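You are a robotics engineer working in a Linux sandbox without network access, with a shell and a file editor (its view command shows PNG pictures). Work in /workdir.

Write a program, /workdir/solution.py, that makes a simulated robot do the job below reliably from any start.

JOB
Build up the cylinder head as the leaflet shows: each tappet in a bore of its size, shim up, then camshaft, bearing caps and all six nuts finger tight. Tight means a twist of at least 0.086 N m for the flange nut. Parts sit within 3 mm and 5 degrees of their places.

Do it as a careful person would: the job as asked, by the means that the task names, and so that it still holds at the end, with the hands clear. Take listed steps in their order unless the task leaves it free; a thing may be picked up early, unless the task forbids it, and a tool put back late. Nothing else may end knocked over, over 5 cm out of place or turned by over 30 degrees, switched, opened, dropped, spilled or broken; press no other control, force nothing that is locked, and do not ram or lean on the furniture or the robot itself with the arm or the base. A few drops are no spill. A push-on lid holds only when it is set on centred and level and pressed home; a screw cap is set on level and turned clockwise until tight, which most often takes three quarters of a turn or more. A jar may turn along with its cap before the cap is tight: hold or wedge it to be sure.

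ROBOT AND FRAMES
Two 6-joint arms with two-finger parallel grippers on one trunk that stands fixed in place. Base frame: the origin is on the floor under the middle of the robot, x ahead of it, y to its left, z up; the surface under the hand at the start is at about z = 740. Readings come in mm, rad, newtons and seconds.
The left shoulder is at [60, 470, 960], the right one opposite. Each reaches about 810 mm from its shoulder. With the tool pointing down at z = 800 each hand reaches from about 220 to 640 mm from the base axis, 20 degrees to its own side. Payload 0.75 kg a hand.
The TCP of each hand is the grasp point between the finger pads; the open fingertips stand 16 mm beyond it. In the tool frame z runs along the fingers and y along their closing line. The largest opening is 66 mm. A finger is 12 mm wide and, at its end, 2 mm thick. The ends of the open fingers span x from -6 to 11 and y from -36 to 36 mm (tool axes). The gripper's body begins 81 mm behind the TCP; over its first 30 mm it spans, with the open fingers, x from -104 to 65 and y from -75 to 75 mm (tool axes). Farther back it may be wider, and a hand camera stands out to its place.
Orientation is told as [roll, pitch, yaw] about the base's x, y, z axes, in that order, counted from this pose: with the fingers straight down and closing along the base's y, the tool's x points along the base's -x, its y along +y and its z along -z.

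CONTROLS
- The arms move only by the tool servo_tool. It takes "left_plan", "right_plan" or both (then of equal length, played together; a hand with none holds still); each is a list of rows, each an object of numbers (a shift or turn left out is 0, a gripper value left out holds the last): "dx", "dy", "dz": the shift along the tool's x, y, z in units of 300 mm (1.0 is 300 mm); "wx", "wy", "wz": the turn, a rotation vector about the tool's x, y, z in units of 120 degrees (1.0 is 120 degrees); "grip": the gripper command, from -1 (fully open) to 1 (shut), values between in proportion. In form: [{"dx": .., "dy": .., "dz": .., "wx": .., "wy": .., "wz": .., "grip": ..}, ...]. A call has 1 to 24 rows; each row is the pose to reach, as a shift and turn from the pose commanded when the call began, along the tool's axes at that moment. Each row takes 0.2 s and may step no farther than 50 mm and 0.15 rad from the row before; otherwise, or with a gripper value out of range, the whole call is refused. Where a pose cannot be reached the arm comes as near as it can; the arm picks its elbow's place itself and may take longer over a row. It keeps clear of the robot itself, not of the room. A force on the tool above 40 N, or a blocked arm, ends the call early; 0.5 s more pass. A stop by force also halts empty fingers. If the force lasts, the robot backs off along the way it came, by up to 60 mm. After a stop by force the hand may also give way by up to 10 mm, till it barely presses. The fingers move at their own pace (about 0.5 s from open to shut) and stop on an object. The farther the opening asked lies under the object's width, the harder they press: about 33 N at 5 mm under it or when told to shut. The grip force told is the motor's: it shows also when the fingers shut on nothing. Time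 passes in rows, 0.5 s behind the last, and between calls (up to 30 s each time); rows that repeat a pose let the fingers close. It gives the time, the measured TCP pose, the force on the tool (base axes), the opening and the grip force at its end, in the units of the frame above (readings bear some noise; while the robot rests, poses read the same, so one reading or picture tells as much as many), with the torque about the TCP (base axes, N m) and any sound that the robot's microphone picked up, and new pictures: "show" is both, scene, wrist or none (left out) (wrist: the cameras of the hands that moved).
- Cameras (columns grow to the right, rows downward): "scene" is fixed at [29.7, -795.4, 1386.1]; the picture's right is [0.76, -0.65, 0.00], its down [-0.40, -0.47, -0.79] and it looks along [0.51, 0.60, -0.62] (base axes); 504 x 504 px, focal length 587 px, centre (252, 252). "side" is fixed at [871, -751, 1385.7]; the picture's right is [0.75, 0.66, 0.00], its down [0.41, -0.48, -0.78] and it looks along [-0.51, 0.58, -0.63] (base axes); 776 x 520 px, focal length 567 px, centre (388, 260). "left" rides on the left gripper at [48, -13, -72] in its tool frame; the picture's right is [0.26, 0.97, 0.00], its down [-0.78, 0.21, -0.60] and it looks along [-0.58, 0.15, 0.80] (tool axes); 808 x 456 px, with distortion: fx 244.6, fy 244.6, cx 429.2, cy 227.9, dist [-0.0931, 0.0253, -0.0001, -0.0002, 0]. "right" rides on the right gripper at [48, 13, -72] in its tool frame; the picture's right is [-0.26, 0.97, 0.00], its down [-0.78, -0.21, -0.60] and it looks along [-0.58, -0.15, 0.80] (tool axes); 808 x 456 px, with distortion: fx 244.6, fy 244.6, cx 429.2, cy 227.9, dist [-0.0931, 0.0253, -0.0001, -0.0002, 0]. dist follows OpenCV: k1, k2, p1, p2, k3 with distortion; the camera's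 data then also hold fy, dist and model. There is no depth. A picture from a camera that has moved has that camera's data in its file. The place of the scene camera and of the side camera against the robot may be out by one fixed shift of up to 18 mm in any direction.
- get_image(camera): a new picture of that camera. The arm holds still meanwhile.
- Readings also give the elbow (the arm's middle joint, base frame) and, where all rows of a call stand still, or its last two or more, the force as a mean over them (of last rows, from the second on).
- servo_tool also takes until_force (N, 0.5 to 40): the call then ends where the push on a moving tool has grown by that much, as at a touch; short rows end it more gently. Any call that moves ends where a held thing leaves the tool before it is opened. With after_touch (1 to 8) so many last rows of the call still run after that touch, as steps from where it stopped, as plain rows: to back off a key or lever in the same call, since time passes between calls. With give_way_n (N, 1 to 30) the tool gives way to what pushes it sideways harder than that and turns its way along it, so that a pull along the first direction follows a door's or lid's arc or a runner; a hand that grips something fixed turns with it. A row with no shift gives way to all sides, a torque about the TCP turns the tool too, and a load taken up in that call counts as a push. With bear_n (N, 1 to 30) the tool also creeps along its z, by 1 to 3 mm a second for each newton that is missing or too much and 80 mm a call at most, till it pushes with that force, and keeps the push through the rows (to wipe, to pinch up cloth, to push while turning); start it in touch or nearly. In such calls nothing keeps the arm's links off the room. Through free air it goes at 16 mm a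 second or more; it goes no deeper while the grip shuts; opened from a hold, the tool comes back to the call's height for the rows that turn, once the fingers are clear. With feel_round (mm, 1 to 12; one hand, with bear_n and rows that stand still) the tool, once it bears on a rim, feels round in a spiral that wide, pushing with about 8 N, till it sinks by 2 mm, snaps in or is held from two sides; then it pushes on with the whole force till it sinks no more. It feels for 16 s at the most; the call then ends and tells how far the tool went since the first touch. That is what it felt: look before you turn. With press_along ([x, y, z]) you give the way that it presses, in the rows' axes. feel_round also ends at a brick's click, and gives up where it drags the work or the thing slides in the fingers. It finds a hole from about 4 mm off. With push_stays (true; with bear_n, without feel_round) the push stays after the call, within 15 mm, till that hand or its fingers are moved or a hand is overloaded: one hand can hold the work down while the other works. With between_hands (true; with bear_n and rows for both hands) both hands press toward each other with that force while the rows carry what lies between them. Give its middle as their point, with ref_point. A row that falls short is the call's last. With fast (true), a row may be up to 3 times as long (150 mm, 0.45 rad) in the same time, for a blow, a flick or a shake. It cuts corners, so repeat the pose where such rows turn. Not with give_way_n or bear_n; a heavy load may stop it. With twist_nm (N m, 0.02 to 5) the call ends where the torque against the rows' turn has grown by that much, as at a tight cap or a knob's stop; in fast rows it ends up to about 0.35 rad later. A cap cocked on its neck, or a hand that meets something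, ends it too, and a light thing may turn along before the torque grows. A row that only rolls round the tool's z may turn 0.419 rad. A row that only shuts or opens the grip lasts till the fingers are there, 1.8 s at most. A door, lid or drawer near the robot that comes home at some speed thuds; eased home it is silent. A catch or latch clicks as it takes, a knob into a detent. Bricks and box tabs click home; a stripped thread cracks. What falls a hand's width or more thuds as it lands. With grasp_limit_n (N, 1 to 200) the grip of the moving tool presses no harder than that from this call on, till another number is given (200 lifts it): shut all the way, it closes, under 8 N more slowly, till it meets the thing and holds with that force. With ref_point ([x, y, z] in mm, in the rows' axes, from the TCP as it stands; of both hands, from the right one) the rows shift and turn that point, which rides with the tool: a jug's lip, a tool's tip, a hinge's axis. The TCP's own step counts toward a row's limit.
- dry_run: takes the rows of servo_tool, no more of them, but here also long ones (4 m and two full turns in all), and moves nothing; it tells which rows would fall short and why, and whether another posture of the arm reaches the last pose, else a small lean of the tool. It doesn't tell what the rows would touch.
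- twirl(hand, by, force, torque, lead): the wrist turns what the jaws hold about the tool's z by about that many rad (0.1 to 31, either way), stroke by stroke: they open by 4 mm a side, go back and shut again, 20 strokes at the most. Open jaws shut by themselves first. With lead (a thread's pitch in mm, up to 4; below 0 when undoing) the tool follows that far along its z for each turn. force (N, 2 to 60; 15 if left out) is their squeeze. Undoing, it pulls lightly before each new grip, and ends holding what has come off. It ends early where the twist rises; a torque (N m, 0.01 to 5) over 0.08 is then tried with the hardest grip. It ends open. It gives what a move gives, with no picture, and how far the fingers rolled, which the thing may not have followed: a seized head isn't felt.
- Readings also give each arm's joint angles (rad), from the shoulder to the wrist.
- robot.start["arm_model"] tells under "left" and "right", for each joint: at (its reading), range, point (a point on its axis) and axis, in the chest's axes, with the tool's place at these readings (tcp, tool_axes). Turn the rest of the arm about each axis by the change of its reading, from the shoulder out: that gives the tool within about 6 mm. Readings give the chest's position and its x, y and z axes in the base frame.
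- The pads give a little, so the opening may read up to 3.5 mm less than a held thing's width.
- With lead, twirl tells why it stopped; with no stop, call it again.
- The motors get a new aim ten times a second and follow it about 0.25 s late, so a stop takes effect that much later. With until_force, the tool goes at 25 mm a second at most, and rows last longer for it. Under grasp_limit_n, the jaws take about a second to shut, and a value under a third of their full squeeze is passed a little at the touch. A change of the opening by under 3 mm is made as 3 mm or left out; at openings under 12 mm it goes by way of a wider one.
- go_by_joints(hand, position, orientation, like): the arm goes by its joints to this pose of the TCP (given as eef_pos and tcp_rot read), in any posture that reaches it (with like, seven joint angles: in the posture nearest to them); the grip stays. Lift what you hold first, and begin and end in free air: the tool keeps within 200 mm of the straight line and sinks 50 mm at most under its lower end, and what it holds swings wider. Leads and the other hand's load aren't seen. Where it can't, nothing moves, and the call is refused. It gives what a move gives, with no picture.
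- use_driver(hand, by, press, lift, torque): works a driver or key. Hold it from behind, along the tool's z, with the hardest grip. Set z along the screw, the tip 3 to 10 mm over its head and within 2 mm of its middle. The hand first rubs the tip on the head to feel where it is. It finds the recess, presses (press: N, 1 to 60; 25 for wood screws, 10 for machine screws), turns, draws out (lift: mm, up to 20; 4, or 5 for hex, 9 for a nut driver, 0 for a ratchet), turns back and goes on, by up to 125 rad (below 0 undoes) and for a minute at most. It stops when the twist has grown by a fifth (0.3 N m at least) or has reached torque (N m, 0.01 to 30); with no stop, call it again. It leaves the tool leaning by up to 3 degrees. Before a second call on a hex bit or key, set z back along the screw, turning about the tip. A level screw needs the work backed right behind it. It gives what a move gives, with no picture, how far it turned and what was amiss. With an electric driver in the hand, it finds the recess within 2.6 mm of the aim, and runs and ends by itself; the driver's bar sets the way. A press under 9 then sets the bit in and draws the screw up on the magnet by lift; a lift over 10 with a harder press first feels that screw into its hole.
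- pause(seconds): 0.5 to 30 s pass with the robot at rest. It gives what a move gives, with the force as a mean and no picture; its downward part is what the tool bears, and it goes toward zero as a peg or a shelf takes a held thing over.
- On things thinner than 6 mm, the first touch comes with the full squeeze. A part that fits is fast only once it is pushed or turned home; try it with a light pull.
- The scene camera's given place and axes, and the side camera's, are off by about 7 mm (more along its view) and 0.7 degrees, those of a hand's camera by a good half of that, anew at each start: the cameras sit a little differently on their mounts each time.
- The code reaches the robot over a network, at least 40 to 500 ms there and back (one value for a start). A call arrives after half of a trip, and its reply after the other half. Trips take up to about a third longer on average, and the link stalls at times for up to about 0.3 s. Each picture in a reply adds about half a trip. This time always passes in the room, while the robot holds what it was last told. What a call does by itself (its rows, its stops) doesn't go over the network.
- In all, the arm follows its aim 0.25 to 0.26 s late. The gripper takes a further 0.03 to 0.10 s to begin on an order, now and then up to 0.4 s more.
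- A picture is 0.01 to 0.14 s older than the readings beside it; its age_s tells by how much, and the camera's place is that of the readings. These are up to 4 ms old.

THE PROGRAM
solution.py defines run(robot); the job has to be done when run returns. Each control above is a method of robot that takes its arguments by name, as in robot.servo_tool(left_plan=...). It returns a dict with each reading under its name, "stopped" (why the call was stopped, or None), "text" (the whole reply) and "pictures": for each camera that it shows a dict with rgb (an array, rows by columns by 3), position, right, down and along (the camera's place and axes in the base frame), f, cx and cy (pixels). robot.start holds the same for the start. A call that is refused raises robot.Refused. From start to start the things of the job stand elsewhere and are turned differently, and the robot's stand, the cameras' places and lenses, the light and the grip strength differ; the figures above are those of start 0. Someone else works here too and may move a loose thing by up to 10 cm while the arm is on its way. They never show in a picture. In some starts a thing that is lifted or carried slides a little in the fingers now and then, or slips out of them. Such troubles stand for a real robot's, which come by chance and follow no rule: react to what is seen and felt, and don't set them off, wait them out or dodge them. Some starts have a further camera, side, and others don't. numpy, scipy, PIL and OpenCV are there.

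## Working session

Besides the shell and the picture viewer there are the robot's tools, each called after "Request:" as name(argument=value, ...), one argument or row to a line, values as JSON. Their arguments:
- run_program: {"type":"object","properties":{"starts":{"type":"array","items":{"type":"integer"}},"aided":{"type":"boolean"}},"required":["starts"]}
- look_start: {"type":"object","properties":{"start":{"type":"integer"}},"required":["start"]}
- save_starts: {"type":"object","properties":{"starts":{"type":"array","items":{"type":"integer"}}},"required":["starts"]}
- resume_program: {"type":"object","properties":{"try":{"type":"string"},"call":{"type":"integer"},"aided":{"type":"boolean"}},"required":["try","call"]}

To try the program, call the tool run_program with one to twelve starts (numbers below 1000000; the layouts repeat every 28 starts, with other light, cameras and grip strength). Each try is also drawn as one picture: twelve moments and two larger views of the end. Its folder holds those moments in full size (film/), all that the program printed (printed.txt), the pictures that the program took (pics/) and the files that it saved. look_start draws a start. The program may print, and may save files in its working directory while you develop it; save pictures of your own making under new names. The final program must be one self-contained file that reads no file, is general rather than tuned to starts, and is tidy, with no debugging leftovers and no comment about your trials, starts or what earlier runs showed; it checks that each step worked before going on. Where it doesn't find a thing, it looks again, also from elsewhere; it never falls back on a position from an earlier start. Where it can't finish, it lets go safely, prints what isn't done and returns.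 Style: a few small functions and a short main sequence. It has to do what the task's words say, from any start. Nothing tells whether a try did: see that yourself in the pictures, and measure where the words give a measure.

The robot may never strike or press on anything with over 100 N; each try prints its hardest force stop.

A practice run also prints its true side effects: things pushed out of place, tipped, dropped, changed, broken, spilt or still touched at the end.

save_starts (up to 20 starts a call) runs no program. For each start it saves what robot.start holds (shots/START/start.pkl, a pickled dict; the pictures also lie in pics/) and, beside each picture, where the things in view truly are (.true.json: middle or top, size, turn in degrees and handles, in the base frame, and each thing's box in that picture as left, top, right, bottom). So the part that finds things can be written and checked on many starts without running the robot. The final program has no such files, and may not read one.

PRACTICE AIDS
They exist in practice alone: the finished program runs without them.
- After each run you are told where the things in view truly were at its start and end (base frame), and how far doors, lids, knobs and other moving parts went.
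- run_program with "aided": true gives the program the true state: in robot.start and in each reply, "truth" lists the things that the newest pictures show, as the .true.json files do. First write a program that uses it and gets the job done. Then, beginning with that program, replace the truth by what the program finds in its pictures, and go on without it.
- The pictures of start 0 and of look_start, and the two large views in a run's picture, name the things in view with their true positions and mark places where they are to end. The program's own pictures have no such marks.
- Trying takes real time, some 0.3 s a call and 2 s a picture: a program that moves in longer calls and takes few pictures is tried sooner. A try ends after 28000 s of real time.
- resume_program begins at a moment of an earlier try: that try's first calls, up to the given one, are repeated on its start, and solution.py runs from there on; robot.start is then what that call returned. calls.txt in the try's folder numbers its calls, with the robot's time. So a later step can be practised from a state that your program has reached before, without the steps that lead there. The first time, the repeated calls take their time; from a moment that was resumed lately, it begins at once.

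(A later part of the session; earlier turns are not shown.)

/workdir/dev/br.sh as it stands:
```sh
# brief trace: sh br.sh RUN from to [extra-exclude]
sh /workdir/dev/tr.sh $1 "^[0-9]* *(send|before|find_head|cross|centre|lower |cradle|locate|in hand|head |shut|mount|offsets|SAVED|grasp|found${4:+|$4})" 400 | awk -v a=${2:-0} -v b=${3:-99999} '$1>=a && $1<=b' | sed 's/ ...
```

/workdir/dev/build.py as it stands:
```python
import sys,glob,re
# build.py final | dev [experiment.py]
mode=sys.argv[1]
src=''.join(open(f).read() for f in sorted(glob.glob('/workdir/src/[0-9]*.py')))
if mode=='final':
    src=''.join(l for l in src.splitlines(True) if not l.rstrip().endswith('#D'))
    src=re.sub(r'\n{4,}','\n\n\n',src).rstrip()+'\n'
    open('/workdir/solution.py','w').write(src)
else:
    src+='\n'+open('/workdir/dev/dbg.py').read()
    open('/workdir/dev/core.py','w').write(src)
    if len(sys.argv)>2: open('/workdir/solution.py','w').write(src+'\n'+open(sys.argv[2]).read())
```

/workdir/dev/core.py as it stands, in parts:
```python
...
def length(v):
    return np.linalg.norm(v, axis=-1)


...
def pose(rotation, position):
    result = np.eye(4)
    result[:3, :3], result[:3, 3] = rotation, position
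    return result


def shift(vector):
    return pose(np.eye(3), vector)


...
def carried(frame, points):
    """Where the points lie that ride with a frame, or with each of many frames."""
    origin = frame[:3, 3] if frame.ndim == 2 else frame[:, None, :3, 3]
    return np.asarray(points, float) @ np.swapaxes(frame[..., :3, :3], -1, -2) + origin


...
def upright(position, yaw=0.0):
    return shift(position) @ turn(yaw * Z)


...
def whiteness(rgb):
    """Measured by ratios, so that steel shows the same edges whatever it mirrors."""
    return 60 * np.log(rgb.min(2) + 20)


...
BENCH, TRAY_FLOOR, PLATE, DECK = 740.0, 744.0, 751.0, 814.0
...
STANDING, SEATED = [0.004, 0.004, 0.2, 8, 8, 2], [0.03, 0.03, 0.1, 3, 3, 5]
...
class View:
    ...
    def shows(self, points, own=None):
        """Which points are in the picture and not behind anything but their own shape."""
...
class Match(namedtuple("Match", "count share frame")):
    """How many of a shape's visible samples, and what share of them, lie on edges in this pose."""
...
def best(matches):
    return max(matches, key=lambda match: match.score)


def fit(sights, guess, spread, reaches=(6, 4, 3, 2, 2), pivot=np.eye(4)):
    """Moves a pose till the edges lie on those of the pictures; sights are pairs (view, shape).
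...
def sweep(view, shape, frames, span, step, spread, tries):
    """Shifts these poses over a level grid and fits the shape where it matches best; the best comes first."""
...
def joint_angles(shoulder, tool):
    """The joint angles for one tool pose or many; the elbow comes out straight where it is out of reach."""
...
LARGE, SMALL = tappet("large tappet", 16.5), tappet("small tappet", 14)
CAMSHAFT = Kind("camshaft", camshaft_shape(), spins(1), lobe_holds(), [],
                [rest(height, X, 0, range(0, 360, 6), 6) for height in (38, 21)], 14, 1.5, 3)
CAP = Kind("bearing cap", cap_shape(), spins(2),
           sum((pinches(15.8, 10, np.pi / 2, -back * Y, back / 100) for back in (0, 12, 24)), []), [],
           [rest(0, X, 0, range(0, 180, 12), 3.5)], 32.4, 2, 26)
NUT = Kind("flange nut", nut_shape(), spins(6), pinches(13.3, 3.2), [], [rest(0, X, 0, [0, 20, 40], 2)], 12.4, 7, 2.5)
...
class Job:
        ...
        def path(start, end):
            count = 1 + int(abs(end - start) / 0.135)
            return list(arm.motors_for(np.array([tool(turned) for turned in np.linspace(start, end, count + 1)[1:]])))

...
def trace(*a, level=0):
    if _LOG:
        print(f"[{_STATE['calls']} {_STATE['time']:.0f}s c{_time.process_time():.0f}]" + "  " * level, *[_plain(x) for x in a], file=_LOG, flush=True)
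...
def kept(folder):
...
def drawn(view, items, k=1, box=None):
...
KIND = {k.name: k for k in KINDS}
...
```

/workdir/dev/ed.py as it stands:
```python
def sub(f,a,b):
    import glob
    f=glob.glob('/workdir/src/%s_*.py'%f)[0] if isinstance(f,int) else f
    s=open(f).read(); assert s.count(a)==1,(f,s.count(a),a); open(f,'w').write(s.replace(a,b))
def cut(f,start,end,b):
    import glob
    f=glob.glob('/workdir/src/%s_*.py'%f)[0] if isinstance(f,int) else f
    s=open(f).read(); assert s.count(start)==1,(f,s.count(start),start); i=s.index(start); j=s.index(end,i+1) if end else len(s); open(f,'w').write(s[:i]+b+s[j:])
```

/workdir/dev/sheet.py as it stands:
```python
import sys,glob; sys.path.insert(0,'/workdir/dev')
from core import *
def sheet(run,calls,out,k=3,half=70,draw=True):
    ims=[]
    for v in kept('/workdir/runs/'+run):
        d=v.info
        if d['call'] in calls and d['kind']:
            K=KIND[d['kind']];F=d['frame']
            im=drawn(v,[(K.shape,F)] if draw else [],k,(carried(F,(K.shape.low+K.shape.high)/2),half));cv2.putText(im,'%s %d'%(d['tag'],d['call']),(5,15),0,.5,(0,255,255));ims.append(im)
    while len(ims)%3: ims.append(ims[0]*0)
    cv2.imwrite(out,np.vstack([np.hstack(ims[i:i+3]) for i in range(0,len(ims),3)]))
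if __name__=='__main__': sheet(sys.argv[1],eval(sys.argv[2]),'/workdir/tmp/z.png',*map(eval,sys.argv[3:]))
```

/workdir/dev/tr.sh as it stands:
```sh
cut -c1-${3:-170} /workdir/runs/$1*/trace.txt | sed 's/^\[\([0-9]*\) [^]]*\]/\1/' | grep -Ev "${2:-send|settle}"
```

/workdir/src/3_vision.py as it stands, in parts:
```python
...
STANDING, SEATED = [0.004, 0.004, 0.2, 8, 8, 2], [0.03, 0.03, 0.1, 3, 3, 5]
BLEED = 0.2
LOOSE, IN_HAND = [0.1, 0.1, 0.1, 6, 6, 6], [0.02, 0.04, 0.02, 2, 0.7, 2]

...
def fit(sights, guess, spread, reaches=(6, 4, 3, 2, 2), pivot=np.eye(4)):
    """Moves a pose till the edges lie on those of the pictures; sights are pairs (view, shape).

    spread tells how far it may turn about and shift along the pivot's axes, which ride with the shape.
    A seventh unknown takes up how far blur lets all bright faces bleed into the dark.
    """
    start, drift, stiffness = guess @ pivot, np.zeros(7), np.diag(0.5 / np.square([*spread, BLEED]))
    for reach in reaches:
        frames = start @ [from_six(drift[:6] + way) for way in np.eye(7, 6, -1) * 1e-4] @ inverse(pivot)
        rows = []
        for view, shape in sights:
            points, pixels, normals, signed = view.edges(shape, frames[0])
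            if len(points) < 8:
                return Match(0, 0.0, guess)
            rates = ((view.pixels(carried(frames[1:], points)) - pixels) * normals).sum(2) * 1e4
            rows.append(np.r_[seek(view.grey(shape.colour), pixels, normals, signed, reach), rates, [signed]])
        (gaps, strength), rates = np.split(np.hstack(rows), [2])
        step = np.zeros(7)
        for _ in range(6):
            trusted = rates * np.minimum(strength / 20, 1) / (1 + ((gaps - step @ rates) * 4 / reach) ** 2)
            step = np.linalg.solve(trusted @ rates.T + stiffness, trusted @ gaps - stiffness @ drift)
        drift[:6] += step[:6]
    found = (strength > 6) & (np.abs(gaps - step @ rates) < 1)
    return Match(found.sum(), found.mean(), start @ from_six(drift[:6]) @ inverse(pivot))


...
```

```bash
cd /workdir && cat > dev/w1.py <<'E'
import sys; sys.path.insert(0,'/workdir/dev')
import core
from core import *
import glob,collections
cols={'lin':lambda r:r.min(2),'mix':lambda r:0.5*r.min(2)+35*np.log(r.min(2)+20),'mix2':lambda r:0.7*r.min(2)+25*np.log(r.min(2)+10)}
res=collections.defaultdict(list)
for run in sys.argv[1:]:
    vs=[v for v in kept('/workdir/runs/'+run) if v.info['tag']=='survey'][:5]
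    for v in vs:
        d=v.info;centre=d['more']['centre'][:2]
        v.blinds=v.blinds[:2]
        for K in (LARGE,SMALL,CAP,NUT):
            T=np.array([t['centre'] for t in d['truth'] if t['name']==K.name]).reshape(-1,3)
            inr=[t for t in T if np.abs(t[:2]-centre).max()<140 and t[2]<770 and v.shows(t+np.array([[12,0,10],[-12,0,10],[0,12,10],[0,-12,10.]])).all()]
            for (n,c),bl in itertools.product(cols.items() if K is not NUT else [('warm',warmth)],(0.001,0.15)):
                K.shape.colour=c;core.BLEED=bl
                ly=K.rests[0];frames=[upright([*centre,BENCH+1],y)@ly.frame for y in ly.yaws]
                ms=[m for m in sweep(v,K.shape,frames,150,ly.step,STANDING,12) if -18<m.frame[2,3]-741<14]
                for t in inr:
                    near=[m for m in ms if length(m.frame[:2,3]-t[:2])<9]
                    m=best(near) if near else Match(0,0,np.eye(4))
                    res[K.name[-6:],n,bl,'true'].append((round(m.share,2),int(m.count),round(m.frame[2,3]-741) if near else 0))
                for m in ms:
                    if not len(T) or length(T[:,:2]-m.frame[:2,3]).min()>12:
                        if m.count>30: res[K.name[-6:],n,bl,'false'].append((round(m.share,2),int(m.count)))
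for k in sorted(res):
    r=res[k]
    if k[3]=='true': print(k,len(r),'shares',sorted(float(x[0]) for x in r)[:20],'z',np.round([np.mean([x[2] for x in r if x[1]]),np.std([x[2] for x in r if x[1]])],1))
    else: print(k,[(float(a),b) for a,b in sorted(r)[::-1][:6]])
E
time python3 dev/w1.py 023_start0 023_start7 023_start16 023_start24 022_start0 022_start7
```

```text
('ge nut', 'warm', 0.001, 'false') [(0.92, 55), (0.72, 43), (0.67, 32), (0.62, 37), (0.57, 34), (0.55, 33)]
('ge nut', 'warm', 0.001, 'true') 35 shares [0.62, 0.65, 0.68, 0.72, 0.82, 0.82, 0.85, 0.88, 0.9, 0.9, 0.92, 0.92, 0.93, 0.95, 0.97, 0.98, 0.98, 0.98, 0.98, 0.98] z [0.1 0.3]
('ge nut', 'warm', 0.15, 'false') [(0.78, 47), (0.67, 32), (0.65, 39), (0.62, 37), (0.6, 33), (0.57, 34)]
('ge nut', 'warm', 0.15, 'true') 35 shares [0.9, 0.9, 0.95, 0.95, 0.97, 0.98, 0.98, 0.98, 0.98, 1.0, 1.0, 1.0, 1.0, 1.0, 1.0, 1.0, 1.0, 1.0, 1.0, 1.0] z [-0.4  0.5]
('ng cap', 'lin', 0.001, 'false') [(0.61, 54), (0.61, 54), (0.6, 53), (0.58, 51), (0.57, 50), (0.57, 39)]
('ng cap', 'lin', 0.001, 'true') 11 shares [0.99, 1.0, 1.0, 1.0, 1.0, 1.0, 1.0, 1.0, 1.0, 1.0, 1.0] z [0.7 0.9]
('ng cap', 'lin', 0.15, 'false') [(0.61, 54), (0.61, 54), (0.6, 53), (0.59, 41), (0.58, 42), (0.57, 50)]
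('ng cap', 'lin', 0.15, 'true') 11 shares [1.0, 1.0, 1.0, 1.0, 1.0, 1.0, 1.0, 1.0, 1.0, 1.0, 1.0] z [0.  0.6]
('ng cap', 'mix', 0.001, 'false') [(0.6, 53), (0.6, 53), (0.58, 51), (0.55, 48), (0.55, 48), (0.52, 46)]
('ng cap', 'mix', 0.001, 'true') 11 shares [0.84, 0.97, 1.0, 1.0, 1.0, 1.0, 1.0, 1.0, 1.0, 1.0, 1.0] z [1.3 1. ]
('ng cap', 'mix', 0.15, 'false') [(0.6, 53), (0.6, 53), (0.58, 51), (0.56, 49), (0.55, 48), (0.52, 46)]
('ng cap', 'mix', 0.15, 'true') 11 shares [1.0, 1.0, 1.0, 1.0, 1.0, 1.0, 1.0, 1.0, 1.0, 1.0, 1.0] z [-0.5  0.7]
('ng cap', 'mix2', 0.001, 'false') [(0.6, 53), (0.6, 53), (0.58, 51), (0.57, 50), (0.57, 50), (0.52, 46)]
('ng cap', 'mix2', 0.001, 'true') 11 shares [0.86, 0.99, 1.0, 1.0, 1.0, 1.0, 1.0, 1.0, 1.0, 1.0, 1.0] z [1.2 0.9]
('ng cap', 'mix2', 0.15, 'false') [(0.6, 53), (0.6, 53), (0.59, 52), (0.57, 50), (0.56, 49), (0.52, 46)]
('ng cap', 'mix2', 0.15, 'true') 11 shares [1.0, 1.0, 1.0, 1.0, 1.0, 1.0, 1.0, 1.0, 1.0, 1.0, 1.0] z [-0.5  0.7]
('tappet', 'lin', 0.001, 'false') [(0.72, 34), (0.61, 35), (0.48, 36), (0.45, 43), (0.44, 41), (0.43, 32)]
('tappet', 'lin', 0.001, 'true') 56 shares [0.44, 0.44, 0.45, 0.45, 0.47, 0.48, 0.49, 0.51, 0.52, 0.57, 0.67, 0.77, 0.77, 0.79, 0.84, 0.86, 0.86, 0.86, 0.87, 0.87] z [0.2 1.1]
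('tappet', 'lin', 0.15, 'false') [(0.77, 36), (0.6, 34), (0.47, 35), (0.46, 43), (0.46, 34), (0.44, 42)]
('tappet', 'lin', 0.15, 'true') 56 shares [0.76, 0.77, 0.78, 0.78, 0.78, 0.78, 0.79, 0.8, 0.81, 0.82, 0.82, 0.84, 0.84, 0.86, 0.86, 0.86, 0.86, 0.87, 0.87, 0.87] z [0.3 1.2]
('tappet', 'mix', 0.001, 'false') [(0.64, 36), (0.48, 45), (0.48, 45), (0.47, 35), (0.43, 41), (0.42, 38)]
('tappet', 'mix', 0.001, 'true') 56 shares [0.46, 0.46, 0.47, 0.47, 0.48, 0.48, 0.49, 0.51, 0.52, 0.53, 0.57, 0.62, 0.62, 0.66, 0.73, 0.73, 0.75, 0.84, 0.84, 0.85] z [0.2 1.2]
('tappet', 'mix', 0.15, 'false') [(0.66, 37), (0.48, 45), (0.47, 45), (0.47, 44), (0.47, 44), (0.47, 35)]
('tappet', 'mix', 0.15, 'true') 56 shares [0.48, 0.66, 0.76, 0.77, 0.78, 0.79, 0.79, 0.79, 0.8, 0.82, 0.83, 0.84, 0.84, 0.85, 0.86, 0.86, 0.88, 0.88, 0.89, 0.9] z [0.4 1.2]
('tappet', 'mix2', 0.001, 'false') [(0.68, 38), (0.49, 35), (0.48, 45), (0.46, 43), (0.45, 43), (0.45, 40)]
('tappet', 'mix2', 0.001, 'true') 56 shares [0.47, 0.49, 0.5, 0.51, 0.52, 0.54, 0.54, 0.54, 0.57, 0.59, 0.6, 0.67, 0.68, 0.73, 0.75, 0.85, 0.86, 0.88, 0.89, 0.89] z [0.2 1.2]
('tappet', 'mix2', 0.15, 'false') [(0.7, 39), (0.51, 37), (0.48, 45), (0.47, 44), (0.47, 44), (0.45, 40)]
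('tappet', 'mix2', 0.15, 'true') 56 shares [0.67, 0.77, 0.79, 0.8, 0.8, 0.8, 0.8, 0.81, 0.83, 0.84, 0.84, 0.85, 0.85, 0.86, 0.86, 0.87, 0.88, 0.89, 0.9, 0.95] z [0.4 1.2]
real	2m14.086s
user	2m12.396s
sys	0m1.154s
```

```bash
cd /workdir && cat > dev/w5.py <<'E'
import sys; sys.path.insert(0,'/workdir/dev')
import core
from core import *
import glob,collections
cols={'lin':lambda r:r.min(2),'log':lambda r:60*np.log(r.min(2)+20),'mix2':lambda r:0.7*r.min(2)+25*np.log(r.min(2)+10)}
res=collections.defaultdict(list)
for run in sys.argv[1:]:
    for v in kept('/workdir/runs/'+run):
        d=v.info
        if d['tag'] not in('hand','locate') or d['kind'] in('camshaft','flange nut'): continue
        K=KIND[d['kind']]
        for (n,c),bl in itertools.product(cols.items(),(0.001,0.15)):
            core.BLEED=bl;K.shape.colour=c
            m=fit([(v,K.shape)],d['frame']@shift([1,-1,0.5]),SEATED if d['tag']=='hand' else STANDING,pivot=pose(d['frame'][:3,:3].T,K.shape.middle))
            res[K.name[-6:],d['tag'],n,bl].append([m.share,*(carried(m.frame,K.shape.middle)-carried(d['frame'],K.shape.middle))])
for k in sorted(res):
    r=np.array(res[k]);print(k,len(r),'share pct',np.percentile(r[:,0],[0,2,5,20,50]).round(2),'mean',r[:,1:].mean(0).round(2),'sd',r[:,1:].std(0).round(2))
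E
time python3 dev/w5.py 023_start0 023_start7 023_start16 023_start24 022_start16 021_start24
```

```text
('ng cap', 'hand', 'lin', 0.001) 40 share pct [0.62 0.64 0.65 0.68 0.76] mean [ 0.52 -0.05 -0.57] sd [0.32 0.13 0.42]
('ng cap', 'hand', 'lin', 0.15) 40 share pct [0.63 0.64 0.64 0.7  0.77] mean [ 0.36 -0.03 -0.38] sd [0.29 0.12 0.35]
('ng cap', 'hand', 'log', 0.001) 40 share pct [0.53 0.54 0.54 0.57 0.67] mean [-0.09  0.03  0.04] sd [0.26 0.05 0.14]
('ng cap', 'hand', 'log', 0.15) 40 share pct [0.53 0.55 0.57 0.62 0.67] mean [-0.02  0.03 -0.  ] sd [0.2  0.09 0.23]
('ng cap', 'hand', 'mix2', 0.001) 40 share pct [0.6  0.62 0.63 0.67 0.74] mean [ 0.25 -0.02 -0.3 ] sd [0.26 0.11 0.33]
('ng cap', 'hand', 'mix2', 0.15) 40 share pct [0.61 0.64 0.65 0.71 0.76] mean [ 0.21  0.   -0.23] sd [0.23 0.11 0.28]
('ng cap', 'locate', 'lin', 0.001) 30 share pct [0.7  0.7  0.81 0.98 1.  ] mean [ 0.5  -0.05 -0.6 ] sd [0.31 0.1  0.19]
('ng cap', 'locate', 'lin', 0.15) 30 share pct [0.7  0.71 0.82 1.   1.  ] mean [ 0.38 -0.02 -0.42] sd [0.43 0.09 0.26]
('ng cap', 'locate', 'log', 0.001) 30 share pct [0.5  0.53 0.66 0.84 0.94] mean [0.01 0.   0.01] sd [0.05 0.01 0.05]
('ng cap', 'locate', 'log', 0.15) 30 share pct [0.52 0.53 0.67 0.91 0.95] mean [ 0.3  -0.01 -0.34] sd [0.29 0.06 0.31]
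('ng cap', 'locate', 'mix2', 0.001) 30 share pct [0.7  0.7  0.8  0.92 1.  ] mean [ 0.39 -0.03 -0.47] sd [0.24 0.08 0.15]
('ng cap', 'locate', 'mix2', 0.15) 30 share pct [0.7  0.7  0.81 0.98 1.  ] mean [ 0.44 -0.02 -0.47] sd [0.43 0.09 0.27]
('tappet', 'hand', 'lin', 0.001) 279 share pct [0.36 0.51 0.65 0.82 0.89] mean [-0.38  0.39  0.4 ] sd [0.98 0.9  1.2 ]
('tappet', 'hand', 'lin', 0.15) 279 share pct [0.42 0.51 0.68 0.83 0.89] mean [-0.34  0.36  0.32] sd [0.97 0.89 1.2 ]
('tappet', 'hand', 'log', 0.001) 279 share pct [0.39 0.67 0.75 0.81 0.89] mean [-0.33  0.34  0.2 ] sd [0.93 0.88 0.92]
('tappet', 'hand', 'log', 0.15) 279 share pct [0.4  0.68 0.75 0.82 0.89] mean [-0.33  0.34  0.19] sd [0.93 0.87 0.92]
('tappet', 'hand', 'mix2', 0.001) 279 share pct [0.38 0.7  0.76 0.83 0.9 ] mean [-0.36  0.37  0.25] sd [0.96 0.88 0.93]
('tappet', 'hand', 'mix2', 0.15) 279 share pct [0.4  0.71 0.78 0.84 0.9 ] mean [-0.34  0.36  0.2 ] sd [0.95 0.88 0.96]
('tappet', 'locate', 'lin', 0.001) 136 share pct [0.23 0.73 0.73 0.79 0.89] mean [ 0.02 -0.05  0.18] sd [0.24 0.27 0.43]
('tappet', 'locate', 'lin', 0.15) 136 share pct [0.22 0.73 0.74 0.8  0.89] mean [ 0.05 -0.06  0.08] sd [0.24 0.29 0.43]
('tappet', 'locate', 'log', 0.001) 136 share pct [0.23 0.66 0.72 0.81 0.91] mean [ 0.05 -0.05  0.06] sd [0.23 0.29 0.4 ]
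('tappet', 'locate', 'log', 0.15) 136 share pct [0.22 0.66 0.72 0.81 0.91] mean [ 0.05 -0.06  0.06] sd [0.23 0.3  0.42]
('tappet', 'locate', 'mix2', 0.001) 136 share pct [0.23 0.76 0.8  0.9  0.95] mean [ 0.03 -0.05  0.14] sd [0.23 0.3  0.41]
('tappet', 'locate', 'mix2', 0.15) 136 share pct [0.2  0.76 0.81 0.9  0.95] mean [ 0.05 -0.05  0.08] sd [0.24 0.33 0.42]
real	1m7.298s
user	1m4.752s
sys	0m2.516s
```

```bash
cd /workdir/dev && python3 - <<'E'
from ed import *
sub(2,'''    """Measured by ratios, so that steel shows the same edges whatever it mirrors."""
    return 60 * np.log(rgb.min(2) + 20)''','''    """Measured partly by ratios, so that steel shows its edges whatever it mirrors."""
    return 0.7 * rgb.min(2) + 25 * np.log(rgb.min(2) + 10)''')
sub(3,"BLEED = 0.2\n","")
sub(3,"np.square([*spread, BLEED])","np.square([*spread, 0.15])")
E
cd ..; sh dev/br.sh 023_start7 | grep -n -i -E "camshaft|stopped" | head -20; sh dev/br.sh 023_start16 | grep -i -E "camshaft|stopped"
```

```text
31:407 PLAN camshaft [367.4 41.7 779.3] left 1.23 tilt 0
32:422 !! stopped the arm was blocked
34:425 PLAN camshaft [354.4 59.7 804.4] left 1.21 tilt 0
37:466 TROUBLE the camshaft would not go down
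38:467 PLAN camshaft [500.2 37.5 861] left 1.26 tilt 0
389 PLAN camshaft [394.1 -136.5 779.8] right 1.3 tilt 0
456 TROUBLE the camshaft would not go down
457 PLAN camshaft [550.6 -113 859.9] right 1.32 tilt 0
```

```bash
cd /workdir; sh dev/tr.sh 023_start7 "xxx" 170 | awk '$1>=418 && $1<=500' | sed 's/  */ /g' | cut -c1-150
```

```text
418 send left 2 at [359.8 64.6 789.8] e [-3 -2 -0 11 -5 -11] w 55.0 F [1.1, -1.6, 2.0] 
418 lower [-0.2 0.4 2.6] push 0.0 0
419 send left 2 at [360.7 63.3 787.3] e [-4 -4 -16 5 8 -1] w 55.0 F [-3.9, 6.2, 1.3] 
419 lower [0.7 -0.9 0.1] push 0.0 0
420 locate (124, 0.62) [-1.3 -0.1 -0 0.2 0.1 -0.7]
420 grasp error [-2.9 0 -0.1 1.1 -0.8 0.6] TRUE [365.0, 62.0, 780.0] yaw -89.0 tilt 0 off [ 1.6 -0.4 -1.1]
421 send left 3 at [360.6 63.4 787] e [-4 -7 -11 7 2 -3] w 39.9 F [-2.2, 5.9, -0.1] 
421 shut 39.9 39.14
422 !! stopped stopped in row 7 (left hand): the arm was blocked; the commanded pose is now the measured one
422 send left 7 at [358.5 66.9 790.8] e [-0 -140 -26 12 19 10] w 39.9 F [-0.4, -0.6, -5.5] stopped in row 7 (left hand): the arm was blocked; the comm
422 TROUBLE stopped in row 7 (left hand): the arm was blocked; the commanded pose is now the measured one
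424 send left 7 at [352.9 75.5 816] e [-1 -52 -19 -2 13 5] w 39.9 F [0.0, 0.4, -14.2] 
425 PLAN camshaft [354.4 59.7 804.4] left 1.21 tilt 0
425 STOP seat [501.4 37.6 842] lean 0.0 hand 20.0
425 cross left 940 [494.5 59.7 887.7]
426 send left 11 at [351.2 77.7 944.2] e [-0 -74 -18 12 4 -1] w 39.9 F [0.9, -1.9, -12.9] 
427 send left 6 at [498.6 59.6 950.6] e [3 -27 -25 3 -9 1] w 39.9 F [-8.7, 10.3, -11.0] 
428 send left 7 at [500.4 56.9 897.2] e [-1 -32 1 11 -15 -4] w 39.9 F [1.4, -0.8, -5.6] 
429 in hand (139, 0.64) [0.3 3.3 0.1 -0.8 0.6 -0.4] w 39.9
429 head (67, 0.82) [-0.6 -0 0.4 1.1 0 0.6]
430 send left 7 at [499.9 57.3 882.3] e [-2 -27 -21 17 -1 -2] w 39.9 F [-8.2, 11.0, -9.1] 
431 in hand (138, 0.64) [0.2 3.3 0.1 -0.9 0.6 -0.4] w 39.9
431 head (62, 0.69) [-0.4 -0.2 0.3 0.8 0.2 0.7]
431 centre [-5.5 2.6 -16.5]
432 send left 2 at [496.5 58.2 881.9] e [-1 -48 -16 12 -6 0] w 39.9 F [-5.9, 7.8, -11.2] 
432 centre [-2 1.5 -15.7]
433 send left 2 at [495.7 59.6 881.7] e [-2 -57 -17 11 -3 1] w 39.9 F [-3.3, 5.3, -11.4] 
433 centre [-1.1 0.1 -15.3]
434 in hand (138, 0.63) [-0.2 3.4 0.1 -0.9 0.6 -0.5] w 39.9
434 head (90, 0.78) [-0.2 0 0.1 0.5 -0.3 0.4]
434 centre [-0.5 -0 -15.7]
435 send left 2 at [496.2 58.2 881.8] e [-2 -51 -8 13 -11 -5] w 39.9 F [4.1, -4.3, -7.7] 
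435 centre [-1.1 1.4 -15.9]
436 send left 2 at [495.9 58.6 881.2] e [-1 -62 -7 12 -3 -0] w 39.9 F [6.5, -7.2, -9.7] 
436 centre [-0.7 1 -15.3]
437 send left 2 at [495 59.4 879.4] e [1 -62 -5 12 -11 0] w 39.9 F [6.2, -7.8, -8.2] 
437 centre [0.2 0.1 -13.4]
438 send left 2 at [495.4 58.9 877.1] e [3 -55 -5 15 -11 -6] w 39.9 F [5.0, -7.4, -8.9] 
438 lower [0.2 -0.8 26.7] push 0.0 0
439 send left 2 at [495 59.3 875.3] e [4 -56 -6 14 -9 -4] w 39.9 F [5.5, -7.9, -8.3] 
439 lower [-0.2 -0.3 24.9] push 0.0 0
440 send left 2 at [496.1 60.3 873.4] e [2 -57 -1 14 -13 -5] w 39.9 F [4.9, -6.0, -7.3] 
440 lower [0.9 0.7 23] push 0.0 0
441 send left 2 at [494.8 59.3 873.1] e [-2 -54 -3 14 -12 -5] w 39.9 F [5.0, -6.1, -8.0] 
441 lower [-0.3 -0.3 22.7] push 1.73 0
442 send left 2 at [495.2 60 871.2] e [2 -54 -3 14 -12 -3] w 39.9 F [3.6, -4.6, -8.8] 
442 lower [0.1 0.4 20.9] push 0.87 0
443 send left 2 at [497.5 57.7 879.4] e [-1 -39 -18 12 -3 2] w 39.9 F [-6.9, 9.0, -9.8] 
443 lower [2.6 -1.9 29.2] push 11.22 0
444 send left 2 at [496.1 59.8 876.2] e [-3 -61 -6 11 -2 2] w 39.9 F [6.1, -6.3, -8.7] 
444 lower [1.1 0.2 25.8] push 5.61 1
445 send left 2 at [495.1 58.6 876.1] e [-3 -61 -4 13 -3 -4] w 39.9 F [4.9, -5.6, -9.5] 
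445 lower [0 -1 25.7] push 5.92 2
446 send left 2 at [494.2 62.1 871.4] e [2 -66 -7 11 -8 1] w 39.9 F [7.3, -9.2, -8.9] 
446 lower [-0.9 2.6 20.8] push 2.96 3
447 send left 2 at [493.8 62.1 867.5] e [3 -60 -7 13 -12 -4] w 39.9 F [4.6, -6.6, -9.0] 
447 lower [-1.3 2.5 16.9] push 1.48 3
448 send left 2 at [494.7 61.1 869.3] e [3 -49 -15 14 -10 -3] w 39.9 F [-5.7, 6.0, -10.8] 
448 lower [-0.5 1.5 18.8] push 5.4 3
449 send left 2 at [493.8 59.2 870.1] e [-3 -46 -16 15 -7 -7] w 39.9 F [-6.3, 8.3, -10.9] 
449 lower [-1.3 -0.4 19.7] push 6.67 4
450 send left 2 at [495.4 59.6 871.3] e [3 -41 -21 13 -6 3] w 39.9 F [-5.4, 5.8, -10.4] 
450 lower [0.4 -0 21] push 8.38 5
451 send left 2 at [495.3 60.6 871] e [2 -53 -17 10 -2 2] w 39.9 F [-3.5, 3.6, -11.3] 
451 lower [0.2 1 20.6] push 8.35 6
452 send left 2 at [494.8 59.7 871.2] e [-3 -43 -19 14 -7 -4] w 39.9 F [-6.3, 6.3, -9.6] 
452 lower [-0.3 0.1 20.8] push 8.99 7
453 send left 2 at [496.1 60.5 871.1] e [2 -43 -13 14 -12 0] w 39.9 F [-4.4, 3.4, -8.0] 
453 lower [1.1 0.9 20.8] push 9.36 8
454 send left 2 at [494.8 59.8 871.3] e [-3 -49 -17 13 -2 -3] w 39.9 F [-4.7, 6.9, -10.7] 
454 lower [-0.3 0.2 20.9] push 9.9 9
455 send left 2 at [495.1 58.6 872.7] e [-2 -37 -19 14 -8 -4] w 39.9 F [-8.5, 8.7, -9.5] 
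455 lower [0.1 -1.1 22.4] push 11.78 10
456 send left 2 at [496.4 58.7 874.2] e [3 -47 -10 12 -8 1] w 39.9 F [-6.3, 8.1, -10.8] 
456 lower [1.4 -0.9 23.9] push 13.68 11
457 send left 2 at [495.3 59.2 874] e [-4 -49 -19 11 1 -2] w 39.9 F [-3.9, 5.4, -10.3] 
457 lower [0.2 -0.4 23.6] push 13.8 12
458 send left 2 at [496.4 60 874.3] e [2 -44 -22 10 -3 3] w 39.9 F [-3.5, 3.3, -10.1] 
458 lower [1.3 0.4 24] push 14.5 13
459 send left 2 at [494.8 58.6 874] e [-2 -54 -10 12 -4 -2] w 39.9 F [5.7, -6.4, -8.8] 
459 lower [-0.3 -1 23.6] push 14.59 14
460 send left 2 at [495.1 58.4 874.4] e [-3 -43 -20 13 -3 -4] w 39.9 F [-5.7, 7.6, -11.2] 
460 lower [0 -1.2 24.1] push 15.42 15
461 send left 2 at [496.8 60.4 874.5] e [3 -50 -9 11 -11 1] w 39.9 F [-0.6, -0.7, -9.3] 
461 lower [1.7 0.8 24.1] push 15.87 16
462 send left 2 at [495.7 59.2 874.5] e [-4 -55 -6 13 -6 -7] w 39.9 F [0.1, 1.0, -11.1] 
462 lower [0.6 -0.4 24.1] push 16.27 17
463 send left 2 at [497 57.3 878.5] e [-3 -37 -18 11 -2 -4] w 39.9 F [-6.1, 7.4, -9.9] 
463 lower [2 -2.3 28.3] push 20.87 18
464 send left 2 at [492.9 60 867.9] e [-3 -53 -7 15 -11 -5] w 39.9 F [5.5, -7.1, -9.2] 
464 lower [-2.2 0.4 17.5] push 10.44 19
465 send left 2 at [493.6 59 869.1] e [-3 -35 -18 14 -12 -6] w 39.9 F [-7.2, 9.0, -9.4] 
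465 lower [-1.4 -0.6 18.8] push 12.12 20
466 in hand (121, 0.59) [-0.3 3.3 0.1 -0.8 0.6 -0.5] w 39.9
466 head (116, 0.77) [-0.1 -0.1 0.1 0.5 -0.1 0.1]
466 lowered [-1.1 -0.1 0.4 -0.5 1.2 19]
466 TROUBLE the camshaft would not go down
467 PLAN camshaft [500.2 37.5 861] left 1.26 tilt 0
467 STOP seat [501.4 37.6 842] lean 0.0 hand 20.0
467 cross left 940 [495.1 59.1 887.6]
468 send left 6 at [497.7 58.4 920.7] e [0 -121 -21 8 -1 5] w 39.9 F [8.6, -9.2, -15.6] 
469 send left 1 at [499.2 58.8 924.3] e [2 -107 -36 8 11 4] w 39.9 F [8.4, -9.4, -13.7] 
470 send left 4 at [499.8 57.9 888.4] e [-1 -57 -7 12 -7 3] w 39.9 F [5.8, -7.7, -8.0] 
471 in hand (138, 0.64) [-0.8 3.2 0.1 -0.8 0.6 -0.4] w 39.9
471 head (64, 0.79) [-0.4 0.7 0.2 0.9 -0.1 -0]
472 send left 5 at [499.6 59.3 869.2] e [-2 -90 -1 12 -13 -6] w 39.9 F [10.9, -12.8, -10.3] 
473 in hand (134, 0.61) [-1.4 2.9 0.1 -0.8 0.7 -0.4] w 39.9
473 head (88, 0.79) [-0.4 -0 -0 0.6 -0.6 0.8]
473 centre [-4.4 0.5 -3.1]
474 send left 2 at [495.6 60.1 862.7] e [-4 -96 -6 15 -9 -6] w 39.9 F [11.2, -14.6, -12.0] 
474 centre [-0.4 -0.4 3.6]
475 in hand (133, 0.65) [-1.6 2.9 0.1 -0.9 0.6 -0.3] w 39.9
475 head (108, 0.72) [-0.2 0 -0 0.5 -0.3 0.1]
475 centre [-0.4 -0.5 2.8]
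476 send left 2 at [495.5 58.6 861.7] e [-2 -90 -1 15 -13 -5] w 39.9 F [9.9, -12.5, -10.9] 
476 lower [0.5 -1.1 11.9] push 1.14 0
477 send left 2 at [495.5 59.4 860] e [3 -96 -0 14 -12 2] w 39.9 F [11.7, -13.6, -11.2] 
477 lower [0.4 -0.3 10.2] push 0.57 0
478 send left 2 at [495.2 60.5 856.4] e [2 -95 -1 15 -13 -4] w 39.9 F [10.9, -14.6, -11.3] 
478 lower [0.1 0.8 6.5] push 0.28 0
479 send left 2 at [495.2 60.5 851.3] e [2 -92 6 19 -15 -9] w 39.9 F [10.4, -13.9, -11.0] 
479 lower [0 0.8 1.6] push 0.14 0
480 send left 2 at [494.8 60.5 849.1] e [4 -90 3 12 -12 -7] w 39.9 F [10.4, -15.3, -7.0] 
480 lower [-0.4 0.8 -0.6] push 0.07 0
481 in hand (106, 0.57) [-1.2 2.2 0.2 -0.8 0.6 -0.6] w 39.9
481 head (159, 0.85) [0 -0.1 0 0.4 -0.4 -0]
481 lowered [-1.2 -0.2 0.3 0.8 0.2 -1.1]
482 send left 4 at [494.3 61.4 849.4] e [-1 -21 -12 1 -2 -2] w 56.9 F [-4.1, 5.4, -1.4] 
483 send left 6 at [494 60.3 882.1] e [0 -50 -15 -0 7 1] w 56.9 F [0.2, -0.5, -4.7] 
484 head (207, 0.87) [-0 0.1 -0.1 0.3 -0.4 -0.1]
484 inspect (153, 0.73) [-1.5 -0.2 0.2 0.8 0.2 0.8] TRUE [500.0, 59.0, 842.0] yaw -90.0 tilt 1 off [ 1.2 -0.4 -0.7]
484 SAVED seat6 484
485 send right 1 at [327.7 -430 1035.7] e [-8 -18 -2 1 -3 -9] w 66.0 F [-1.2, 0.9, -0.3] 
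485 cross left 900 [330 430 1030]
486 send left 2 at [493.6 59.5 897.8] e [-0 -49 -16 -0 6 5] w 56.9 F [-0.1, 0.3, -3.6] 
487 send left 19 at [328.6 430.5 1036.4] e [-3 -20 2 3 -4 -14] w 56.9 F [3.7, -1.9, 3.1] 
487 cross right 780 [451 -329.8 927.4]
488 send right 10 at [451.6 -327.3 925.6] e [-1 -10 -13 2 -5 -13] w 66.0 F [-5.7, -1.7, -0.6] 
489 cross right 780 [345.4 -335 927.4]
490 send right 5 at [346.6 -333 929.5] e [3 -43 8 -6 -7 1] w 66.0 F [5.8, 2.2, -0.7] 
491 cross right 780 [558.5 -326.1 927.4]
492 send right 10 at [558 -325.7 922.1] e [-3 -14 -16 -8 3 4] w 66.0 F [-8.6, -1.9, -1.1] 
493 cross right 780 [440.5 -488.1 927.4]
494 send right 7 at [442.1 -486.1 928.7] e [-10 -48 12 3 -15 -9] w 66.0 F [6.9, 0.1, -0.4] 
495 cross right 780 [464.2 -162.8 927.4]
496 send right 10 at [463.4 -161 923.6] e [1 -13 -13 -5 2 -3] w 66.0 F [-5.9, -4.9, -0.8] 
497 cradle (69, 1.0) [360.9 43.8 751.7] 88.78
497 cross right 780 [330.5 -488 927.4]
498 send right 11 at [332.2 -485.2 931.8] e [-14 -36 10 3 -14 -16] w 66.0 F [4.7, 0.1, 0.1] 
499 cross right 780 [361.7 -167.4 927.4]
500 send right 13 at [361.3 -167.4 924.8] e [4 -11 -14 -7 -1 2] w 66.0 F [-4.5, -4.1, 0.2] 
```

```bash
cd /workdir; python3 dev/build.py dev; cat > dev/f1.py <<'E'
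import sys,re; sys.path.insert(0,'/workdir/dev')
from core import *
for run in sys.argv[1:]:
    vs=[v.info for v in kept('/workdir/runs/'+run) if v.info.get('kind')=='camshaft']
    if not vs: continue
    lo,hi=min(d['call'] for d in vs),max(d['call'] for d in vs)
    prev=None;out=[]
    for l in open('/workdir/runs/%s/trace.txt'%run):
        m=re.match(r'\[(\d+) .*?\] +send (\w+) (\d+) at \[(.*?)\] e \[(.*?)\] w (\S+) F (\[.*?\])',l)
        if not m or not lo<=int(m[1])<=hi: continue
        c=int(m[1]);d=min(vs,key=lambda d:abs(d['call']-c))
        if d['side']!=m[2]: continue
        sh=np.array([60,470 if m[2]=='left' else -470,960.]);at=np.array(m[4].split(),float);e=np.array(m[5].split(),float)
        q=joint_angles(sh,pose(d['tool'][:3,:3],at))
        if prev is not None and abs(q[1]-prev[1])>0.006: out.append('%s%s r%d d%+d e%d'%('L' if 35<float(m[6])<42 else 'u','v' if q[1]>prev[1] else '^',length((at-sh)[:2]),1000*(q[1]-prev[1]),e[1]))
        prev=q
    print(run,vs[0]['side'],' | '.join(out))
E
python3 dev/f1.py 023_start7 023_start16 023_start24 022_start0 022_start7 022_start16 022_start24 021_start24 020_start24
```

```text
023_start7 left uv r503 d+62 e-3 | uv r505 d+9 e-2 | uv r505 d+9 e-4 | L^ r501 d-18 e-140 | L^ r491 d-77 e-52 | L^ r488 d-218 e-74 | Lv r600 d+389 e-27 | Lv r603 d+39 e-32 | Lv r603 d+9 e-27 | Lv r600 d+27 e-48 | Lv r598 d+16 e-57 | Lv r599 d+6 e-51 | Lv r601 d+8 e-39 | L^ r598 d-9 e-61 | L^ r595 d-11 e-66 | L^ r597 d-10 e-53 | Lv r601 d+7 e-37 | L^ r596 d-12 e-53 | L^ r600 d-18 e-121 | L^ r601 d-6 e-107 | Lv r602 d+24 e-57 | Lv r601 d+10 e-90 | L^ r598 d-17 e-96 | Lv r599 d+12 e-90 | u^ r596 d-31 e-50
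023_start16 right uv r487 d+69 e0 | uv r487 d+7 e-3 | L^ r492 d-69 e-76 | L^ r497 d-166 e-68 | Lv r622 d+488 e-17 | Lv r625 d+18 e-28 | L^ r623 d-23 e-47 | Lv r619 d+10 e-60 | L^ r618 d-6 e-62 | Lv r621 d+6 e-48 | Lv r621 d+9 e-39 | L^ r618 d-10 e-65 | Lv r621 d+9 e-42 | L^ r620 d-8 e-51 | L^ r619 d-8 e-64 | Lv r616 d+6 e-68 | L^ r622 d-8 e-95 | L^ r621 d-20 e-120 | Lv r622 d+30 e-101 | Lv r623 d+14 e-93 | L^ r619 d-27 e-108 | Lv r618 d+17 e-101 | L^ r618 d-6 e-99 | u^ r617 d-30 e-48
023_start24 right uv r398 d+80 e-1 | uv r401 d+11 e-4 | u^ r401 d-75 e-68 | u^ r404 d-181 e-62 | uv r520 d+489 e-21 | uv r522 d+24 e-25 | uv r521 d+9 e-19 | u^ r521 d-9 e-28 | uv r521 d+10 e-21 | u^ r519 d-6 e-35 | u^ r517 d-10 e-41 | uv r518 d+6 e-36 | u^ r520 d-26 e-53Traceback (most recent call last):
  File "/workdir/dev/f1.py", line 4, in <module>
    vs=[v.info for v in kept('/workdir/runs/'+run) if v.info.get('kind')=='camshaft']
                        ~~~~^^^^^^^^^^^^^^^^^^^^^^
  File "/workdir/dev/core.py", line 1410, in kept
    with open(folder + "/views.pkl", "rb") as f:
         ~~~~^^^^^^^^^^^^^^^^^^^^^^^^^^^^^
FileNotFoundError: [Errno 2] No such file or directory: '/workdir/runs/020_start24/views.pkl'
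```

```bash
cd /workdir; sed -n 419,427p runs/023_start7/calls.txt | cut -c1-400; ls runs/023_start7/pics | awk -F_ '$1>=415 && $1<=430'; tail -5 runs/023_start7/printed.txt | cut -c1-600
```

```text
419 736.0 s servo_tool
420 736.3 s get_image
421 738.7 s servo_tool
422 741.2 s servo_tool
423 741.5 s get_image
424 743.9 s servo_tool
425 745.0 s go_by_joints
426 753.0 s servo_tool
427 755.0 s servo_tool
415_right.json
415_right.png
420_left.json
420_left.png
424_left.json
424_left.png
430_left.json
430_left.png
```

```bash
cd /workdir; ls runs/023_start7/pics | grep png | tr '\n' ' ' | cut -c1-1500; python3 - <<'E'
import sys; sys.path.insert(0,'/workdir/dev')
from core import *
vs=[v for v in kept('/workdir/runs/023_start7') if v.info['call'] in (420,429)]
cv2.imwrite('tmp/z.png',np.vstack([drawn(v,[(CAMSHAFT.shape,v.info['frame'])]) for v in vs]))
print([np.degrees(joint_angles(np.array([60,470,960.]),v.info['tool'])) for v in vs])
E
```

```text
000_left.png 000_right.png 000_scene.png 000_side.png 003_left.png 006_left.png 009_right.png 012_right.png 014_left.png 017_left.png 019_left.png 022_left.png 024_left.png 027_left.png 031_right.png 034_right.png 036_right.png 039_right.png 041_right.png 044_right.png 048_left.png 051_left.png 054_left.png 058_right.png 061_right.png 063_right.png 066_right.png 068_right.png 071_right.png 073_right.png 076_right.png 078_right.png 083_right.png 088_right.png 093_right.png 098_right.png 100_right.png 103_right.png 107_left.png 109_left.png 111_left.png 114_left.png 116_left.png 118_left.png 121_left.png 123_left.png 128_left.png 132_left.png 135_left.png 137_left.png 139_left.png 144_left.png 148_left.png 151_left.png 153_left.png 155_left.png 160_left.png 164_left.png 168_left.png 171_left.png 178_left.png 181_left.png 185_left.png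 188_left.png 190_left.png 197_left.png 200_left.png 206_left.png 209_left.png 217_left.png 220_left.png 224_left.png 227_left.png 229_left.png 236_left.png 239_left.png 245_left.png 248_left.png 253_left.png 256_left.png 261_left.png 263_left.png 265_left.png 270_left.png 273_left.png 279_left.png 282_left.png 289_left.png 293_left.png 297_left.png 299_left.png 306_left.png 315_right.png 318_right.png 322_right.png 325_right.png 330_right.png 332_right.png 334_right.png 339_right.png 342_right.png 348_left.png 351_left.png 357_left.png 360_left.png 365_left.png 367_left.png 374_left.png 384_right.png 387_right.png 392_right.png 395_right.png 401_ri
[array([-60.49,  38.31,  89.49,  25.54,  45.37,  11.29]), array([-48.17,  44.9 ,  54.21,  16.73,  66.36,  37.14])]
```

View /workdir/tmp/z.png

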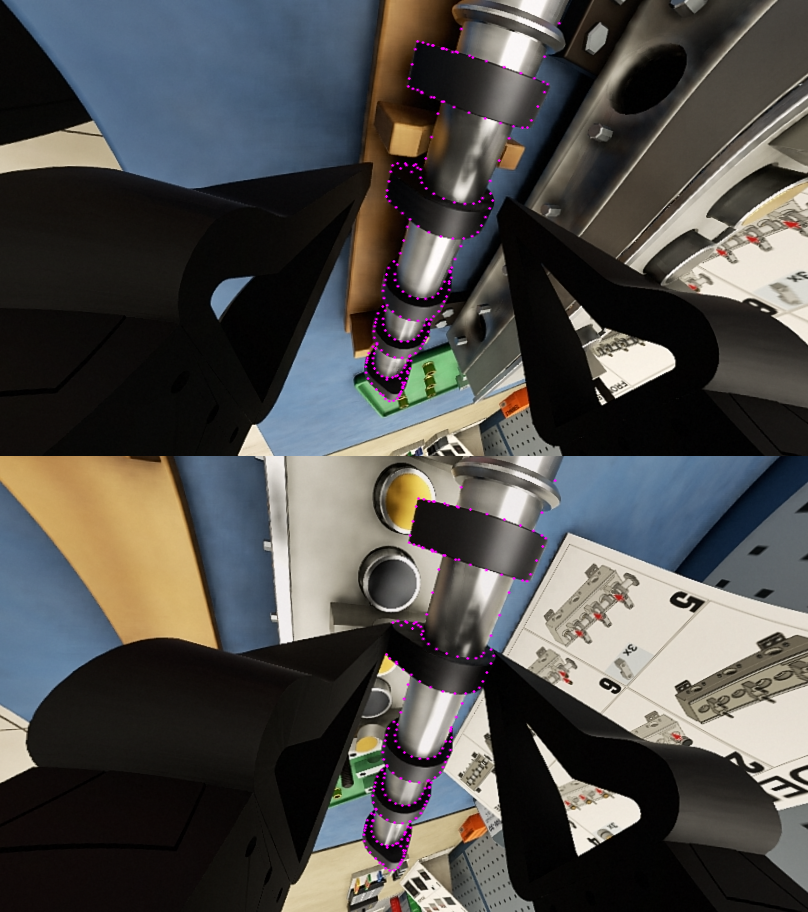

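```bash
cd /workdir; sh dev/br.sh 023_start16 150 400
```

```text
166 STOP relay [517.6 13.7 811.9] lean 0.0 hand 20.0
179 lowered [0 -0.3 0.2 1.2 -0 0.7]
181 PLAN small tappet [518.8 13 813] right 1.5 tilt -30
194 STOP seat [551.2 -230.3 804.6] lean 0.0 hand 30.0
216 lowered [0.9 5.3 0.7 0.2 -0.1 3.7]
219 inspect (68, 0.78) [-34.1 8.7 159.5 2.8 -0.9 10.3] T[549, -231, 822] 23
219 PLAN small tappet [552.2 -227.5 806.8] right 1.08 tilt -5
236 STOP seat [551.2 -230.3 804.6] lean 0.0 hand 5.0
251 lowered [0.1 -0.5 0.4 -0.2 -0.4 -0.5]
254 inspect (65, 0.9) [0.1 -0.4 164.4 -0.5 0.4 -1] T[550, -228, 811] 0
254 PLAN small tappet [537.7 162.4 741.2] left 2.8 tilt 20
269 STOP relay [517.6 13.7 811.9] lean 0.0 hand 20.0
283 lowered [0.1 -0.8 -0.3 0.6 0.2 0.7]
285 PLAN small tappet [518.7 13.5 813.1] right 1.53 tilt -30
300 STOP seat [551 -138.3 804.6] lean 0.0 hand 30.0
319 lowered [-0.8 1 0.1 -0.2 -0.4 -0.1]
322 inspect (72, 1.0) [-1.5 -0.6 154.2 0.7 -0.1 -0.7] T[550, -136, 811] 0
322 PLAN small tappet [514.2 230.2 742.3] left 2.81 tilt 20
342 STOP relay [517.6 13.7 811.9] lean 0.0 hand 20.0
355 lowered [0.2 0.2 -0.3 1 0.1 1.1]
357 PLAN small tappet [518.6 13.1 813.3] right 1.57 tilt -30
373 STOP seat [550.8 -46.3 804.6] lean 0.0 hand 30.0
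386 lowered [-1.3 0.1 -0.1 -0.7 -0.8 0.2]
389 inspect (72, 1.0) [0 -0.2 0.1 0.4 -0.2 -0.7] T[550, -44, 811] 0
389 PLAN camshaft [394.1 -136.5 779.8] right 1.3 tilt 0
```

```bash
cd /workdir; sh dev/tr.sh 023_start16 "send" 170 | awk '$1>=194 && $1<=222' | sed 's/  */ /g' | cut -c1-130; python3 dev/sheet.py 023_start16 "(196,198,200,201,202,216,219)"
```

```text
194 in hand (59, 0.82) [-0.2 -0.4 -0.1 -1 0.1 2.8] w 26.7
194 STOP seat [551.2 -230.3 804.6] lean 0.0 hand 30.0
194 cross right 920 [549.1 -238.6 865.3]
198 in hand (56, 0.78) [-0.4 -1.8 -0.2 -0.3 0.2 2.5] w 26.6
198 head (182, 0.93) [0.5 -0 0.4 1.1 1.8 0.1]
200 in hand (57, 0.79) [-0.4 -3.4 -0.3 -0.5 0.2 2.4] w 26.6
200 head (152, 0.86) [0.4 -0.1 0.2 1.1 1.7 0.3]
200 centre [-1.4 -0.1 -4.4]
201 centre [1.1 0.3 1.1]
202 in hand (60, 0.83) [-0.5 -4.7 -0.3 -0.6 0.2 2.3] w 26.6
202 head (148, 0.87) [0.4 -0 0.2 1 1.5 -1.1]
202 centre [1.2 -0.4 0]
203 centre [1.1 -0.6 -0.1]
204 centre [0.5 0.9 1.2]
205 centre [-1.2 -0.6 1.2]
206 centre [-1.2 -0.6 1.2]
208 lower [-1.1 -0.9 6.7] push 0.0 0
209 lower [-0.6 -0.5 4.8] push 0.0 0
210 lower [-0 -0.4 4.5] push 1.62 0
211 lower [0.4 -0.7 4.2] push 3.38 0
212 lower [0.4 -0.7 3.9] push 5.09 0
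213 lower [0.3 -0.8 3.8] push 6.99 0
214 lower [0.4 -0.7 3.6] push 8.79 0
215 lower [0.5 -0.5 3.4] push 10.61 0
216 in hand (60, 0.83) [-0.7 -6.4 -0.4 -0.6 0.3 2.9] w 26.6
216 head (135, 0.87) [0.4 -0.1 0.2 0.9 1 -0.7]
216 lowered [0.9 5.3 0.7 0.2 -0.1 3.7]
219 head (198, 0.91) [0.3 -0 0.2 0.7 1.4 -0.7]
219 inspect (68, 0.78) [-34.1 8.7 159.5 2.8 -0.9 10.3] TRUE [549.0, -231.0, 822.0] yaw -38.0 tilt 23 off [ 1. -1.7 -2.9]
219 PLAN small tappet [552.2 -227.5 806.8] right 1.08 tilt -5
220 cross right 920 [546.9 -236.4 883.3]
```

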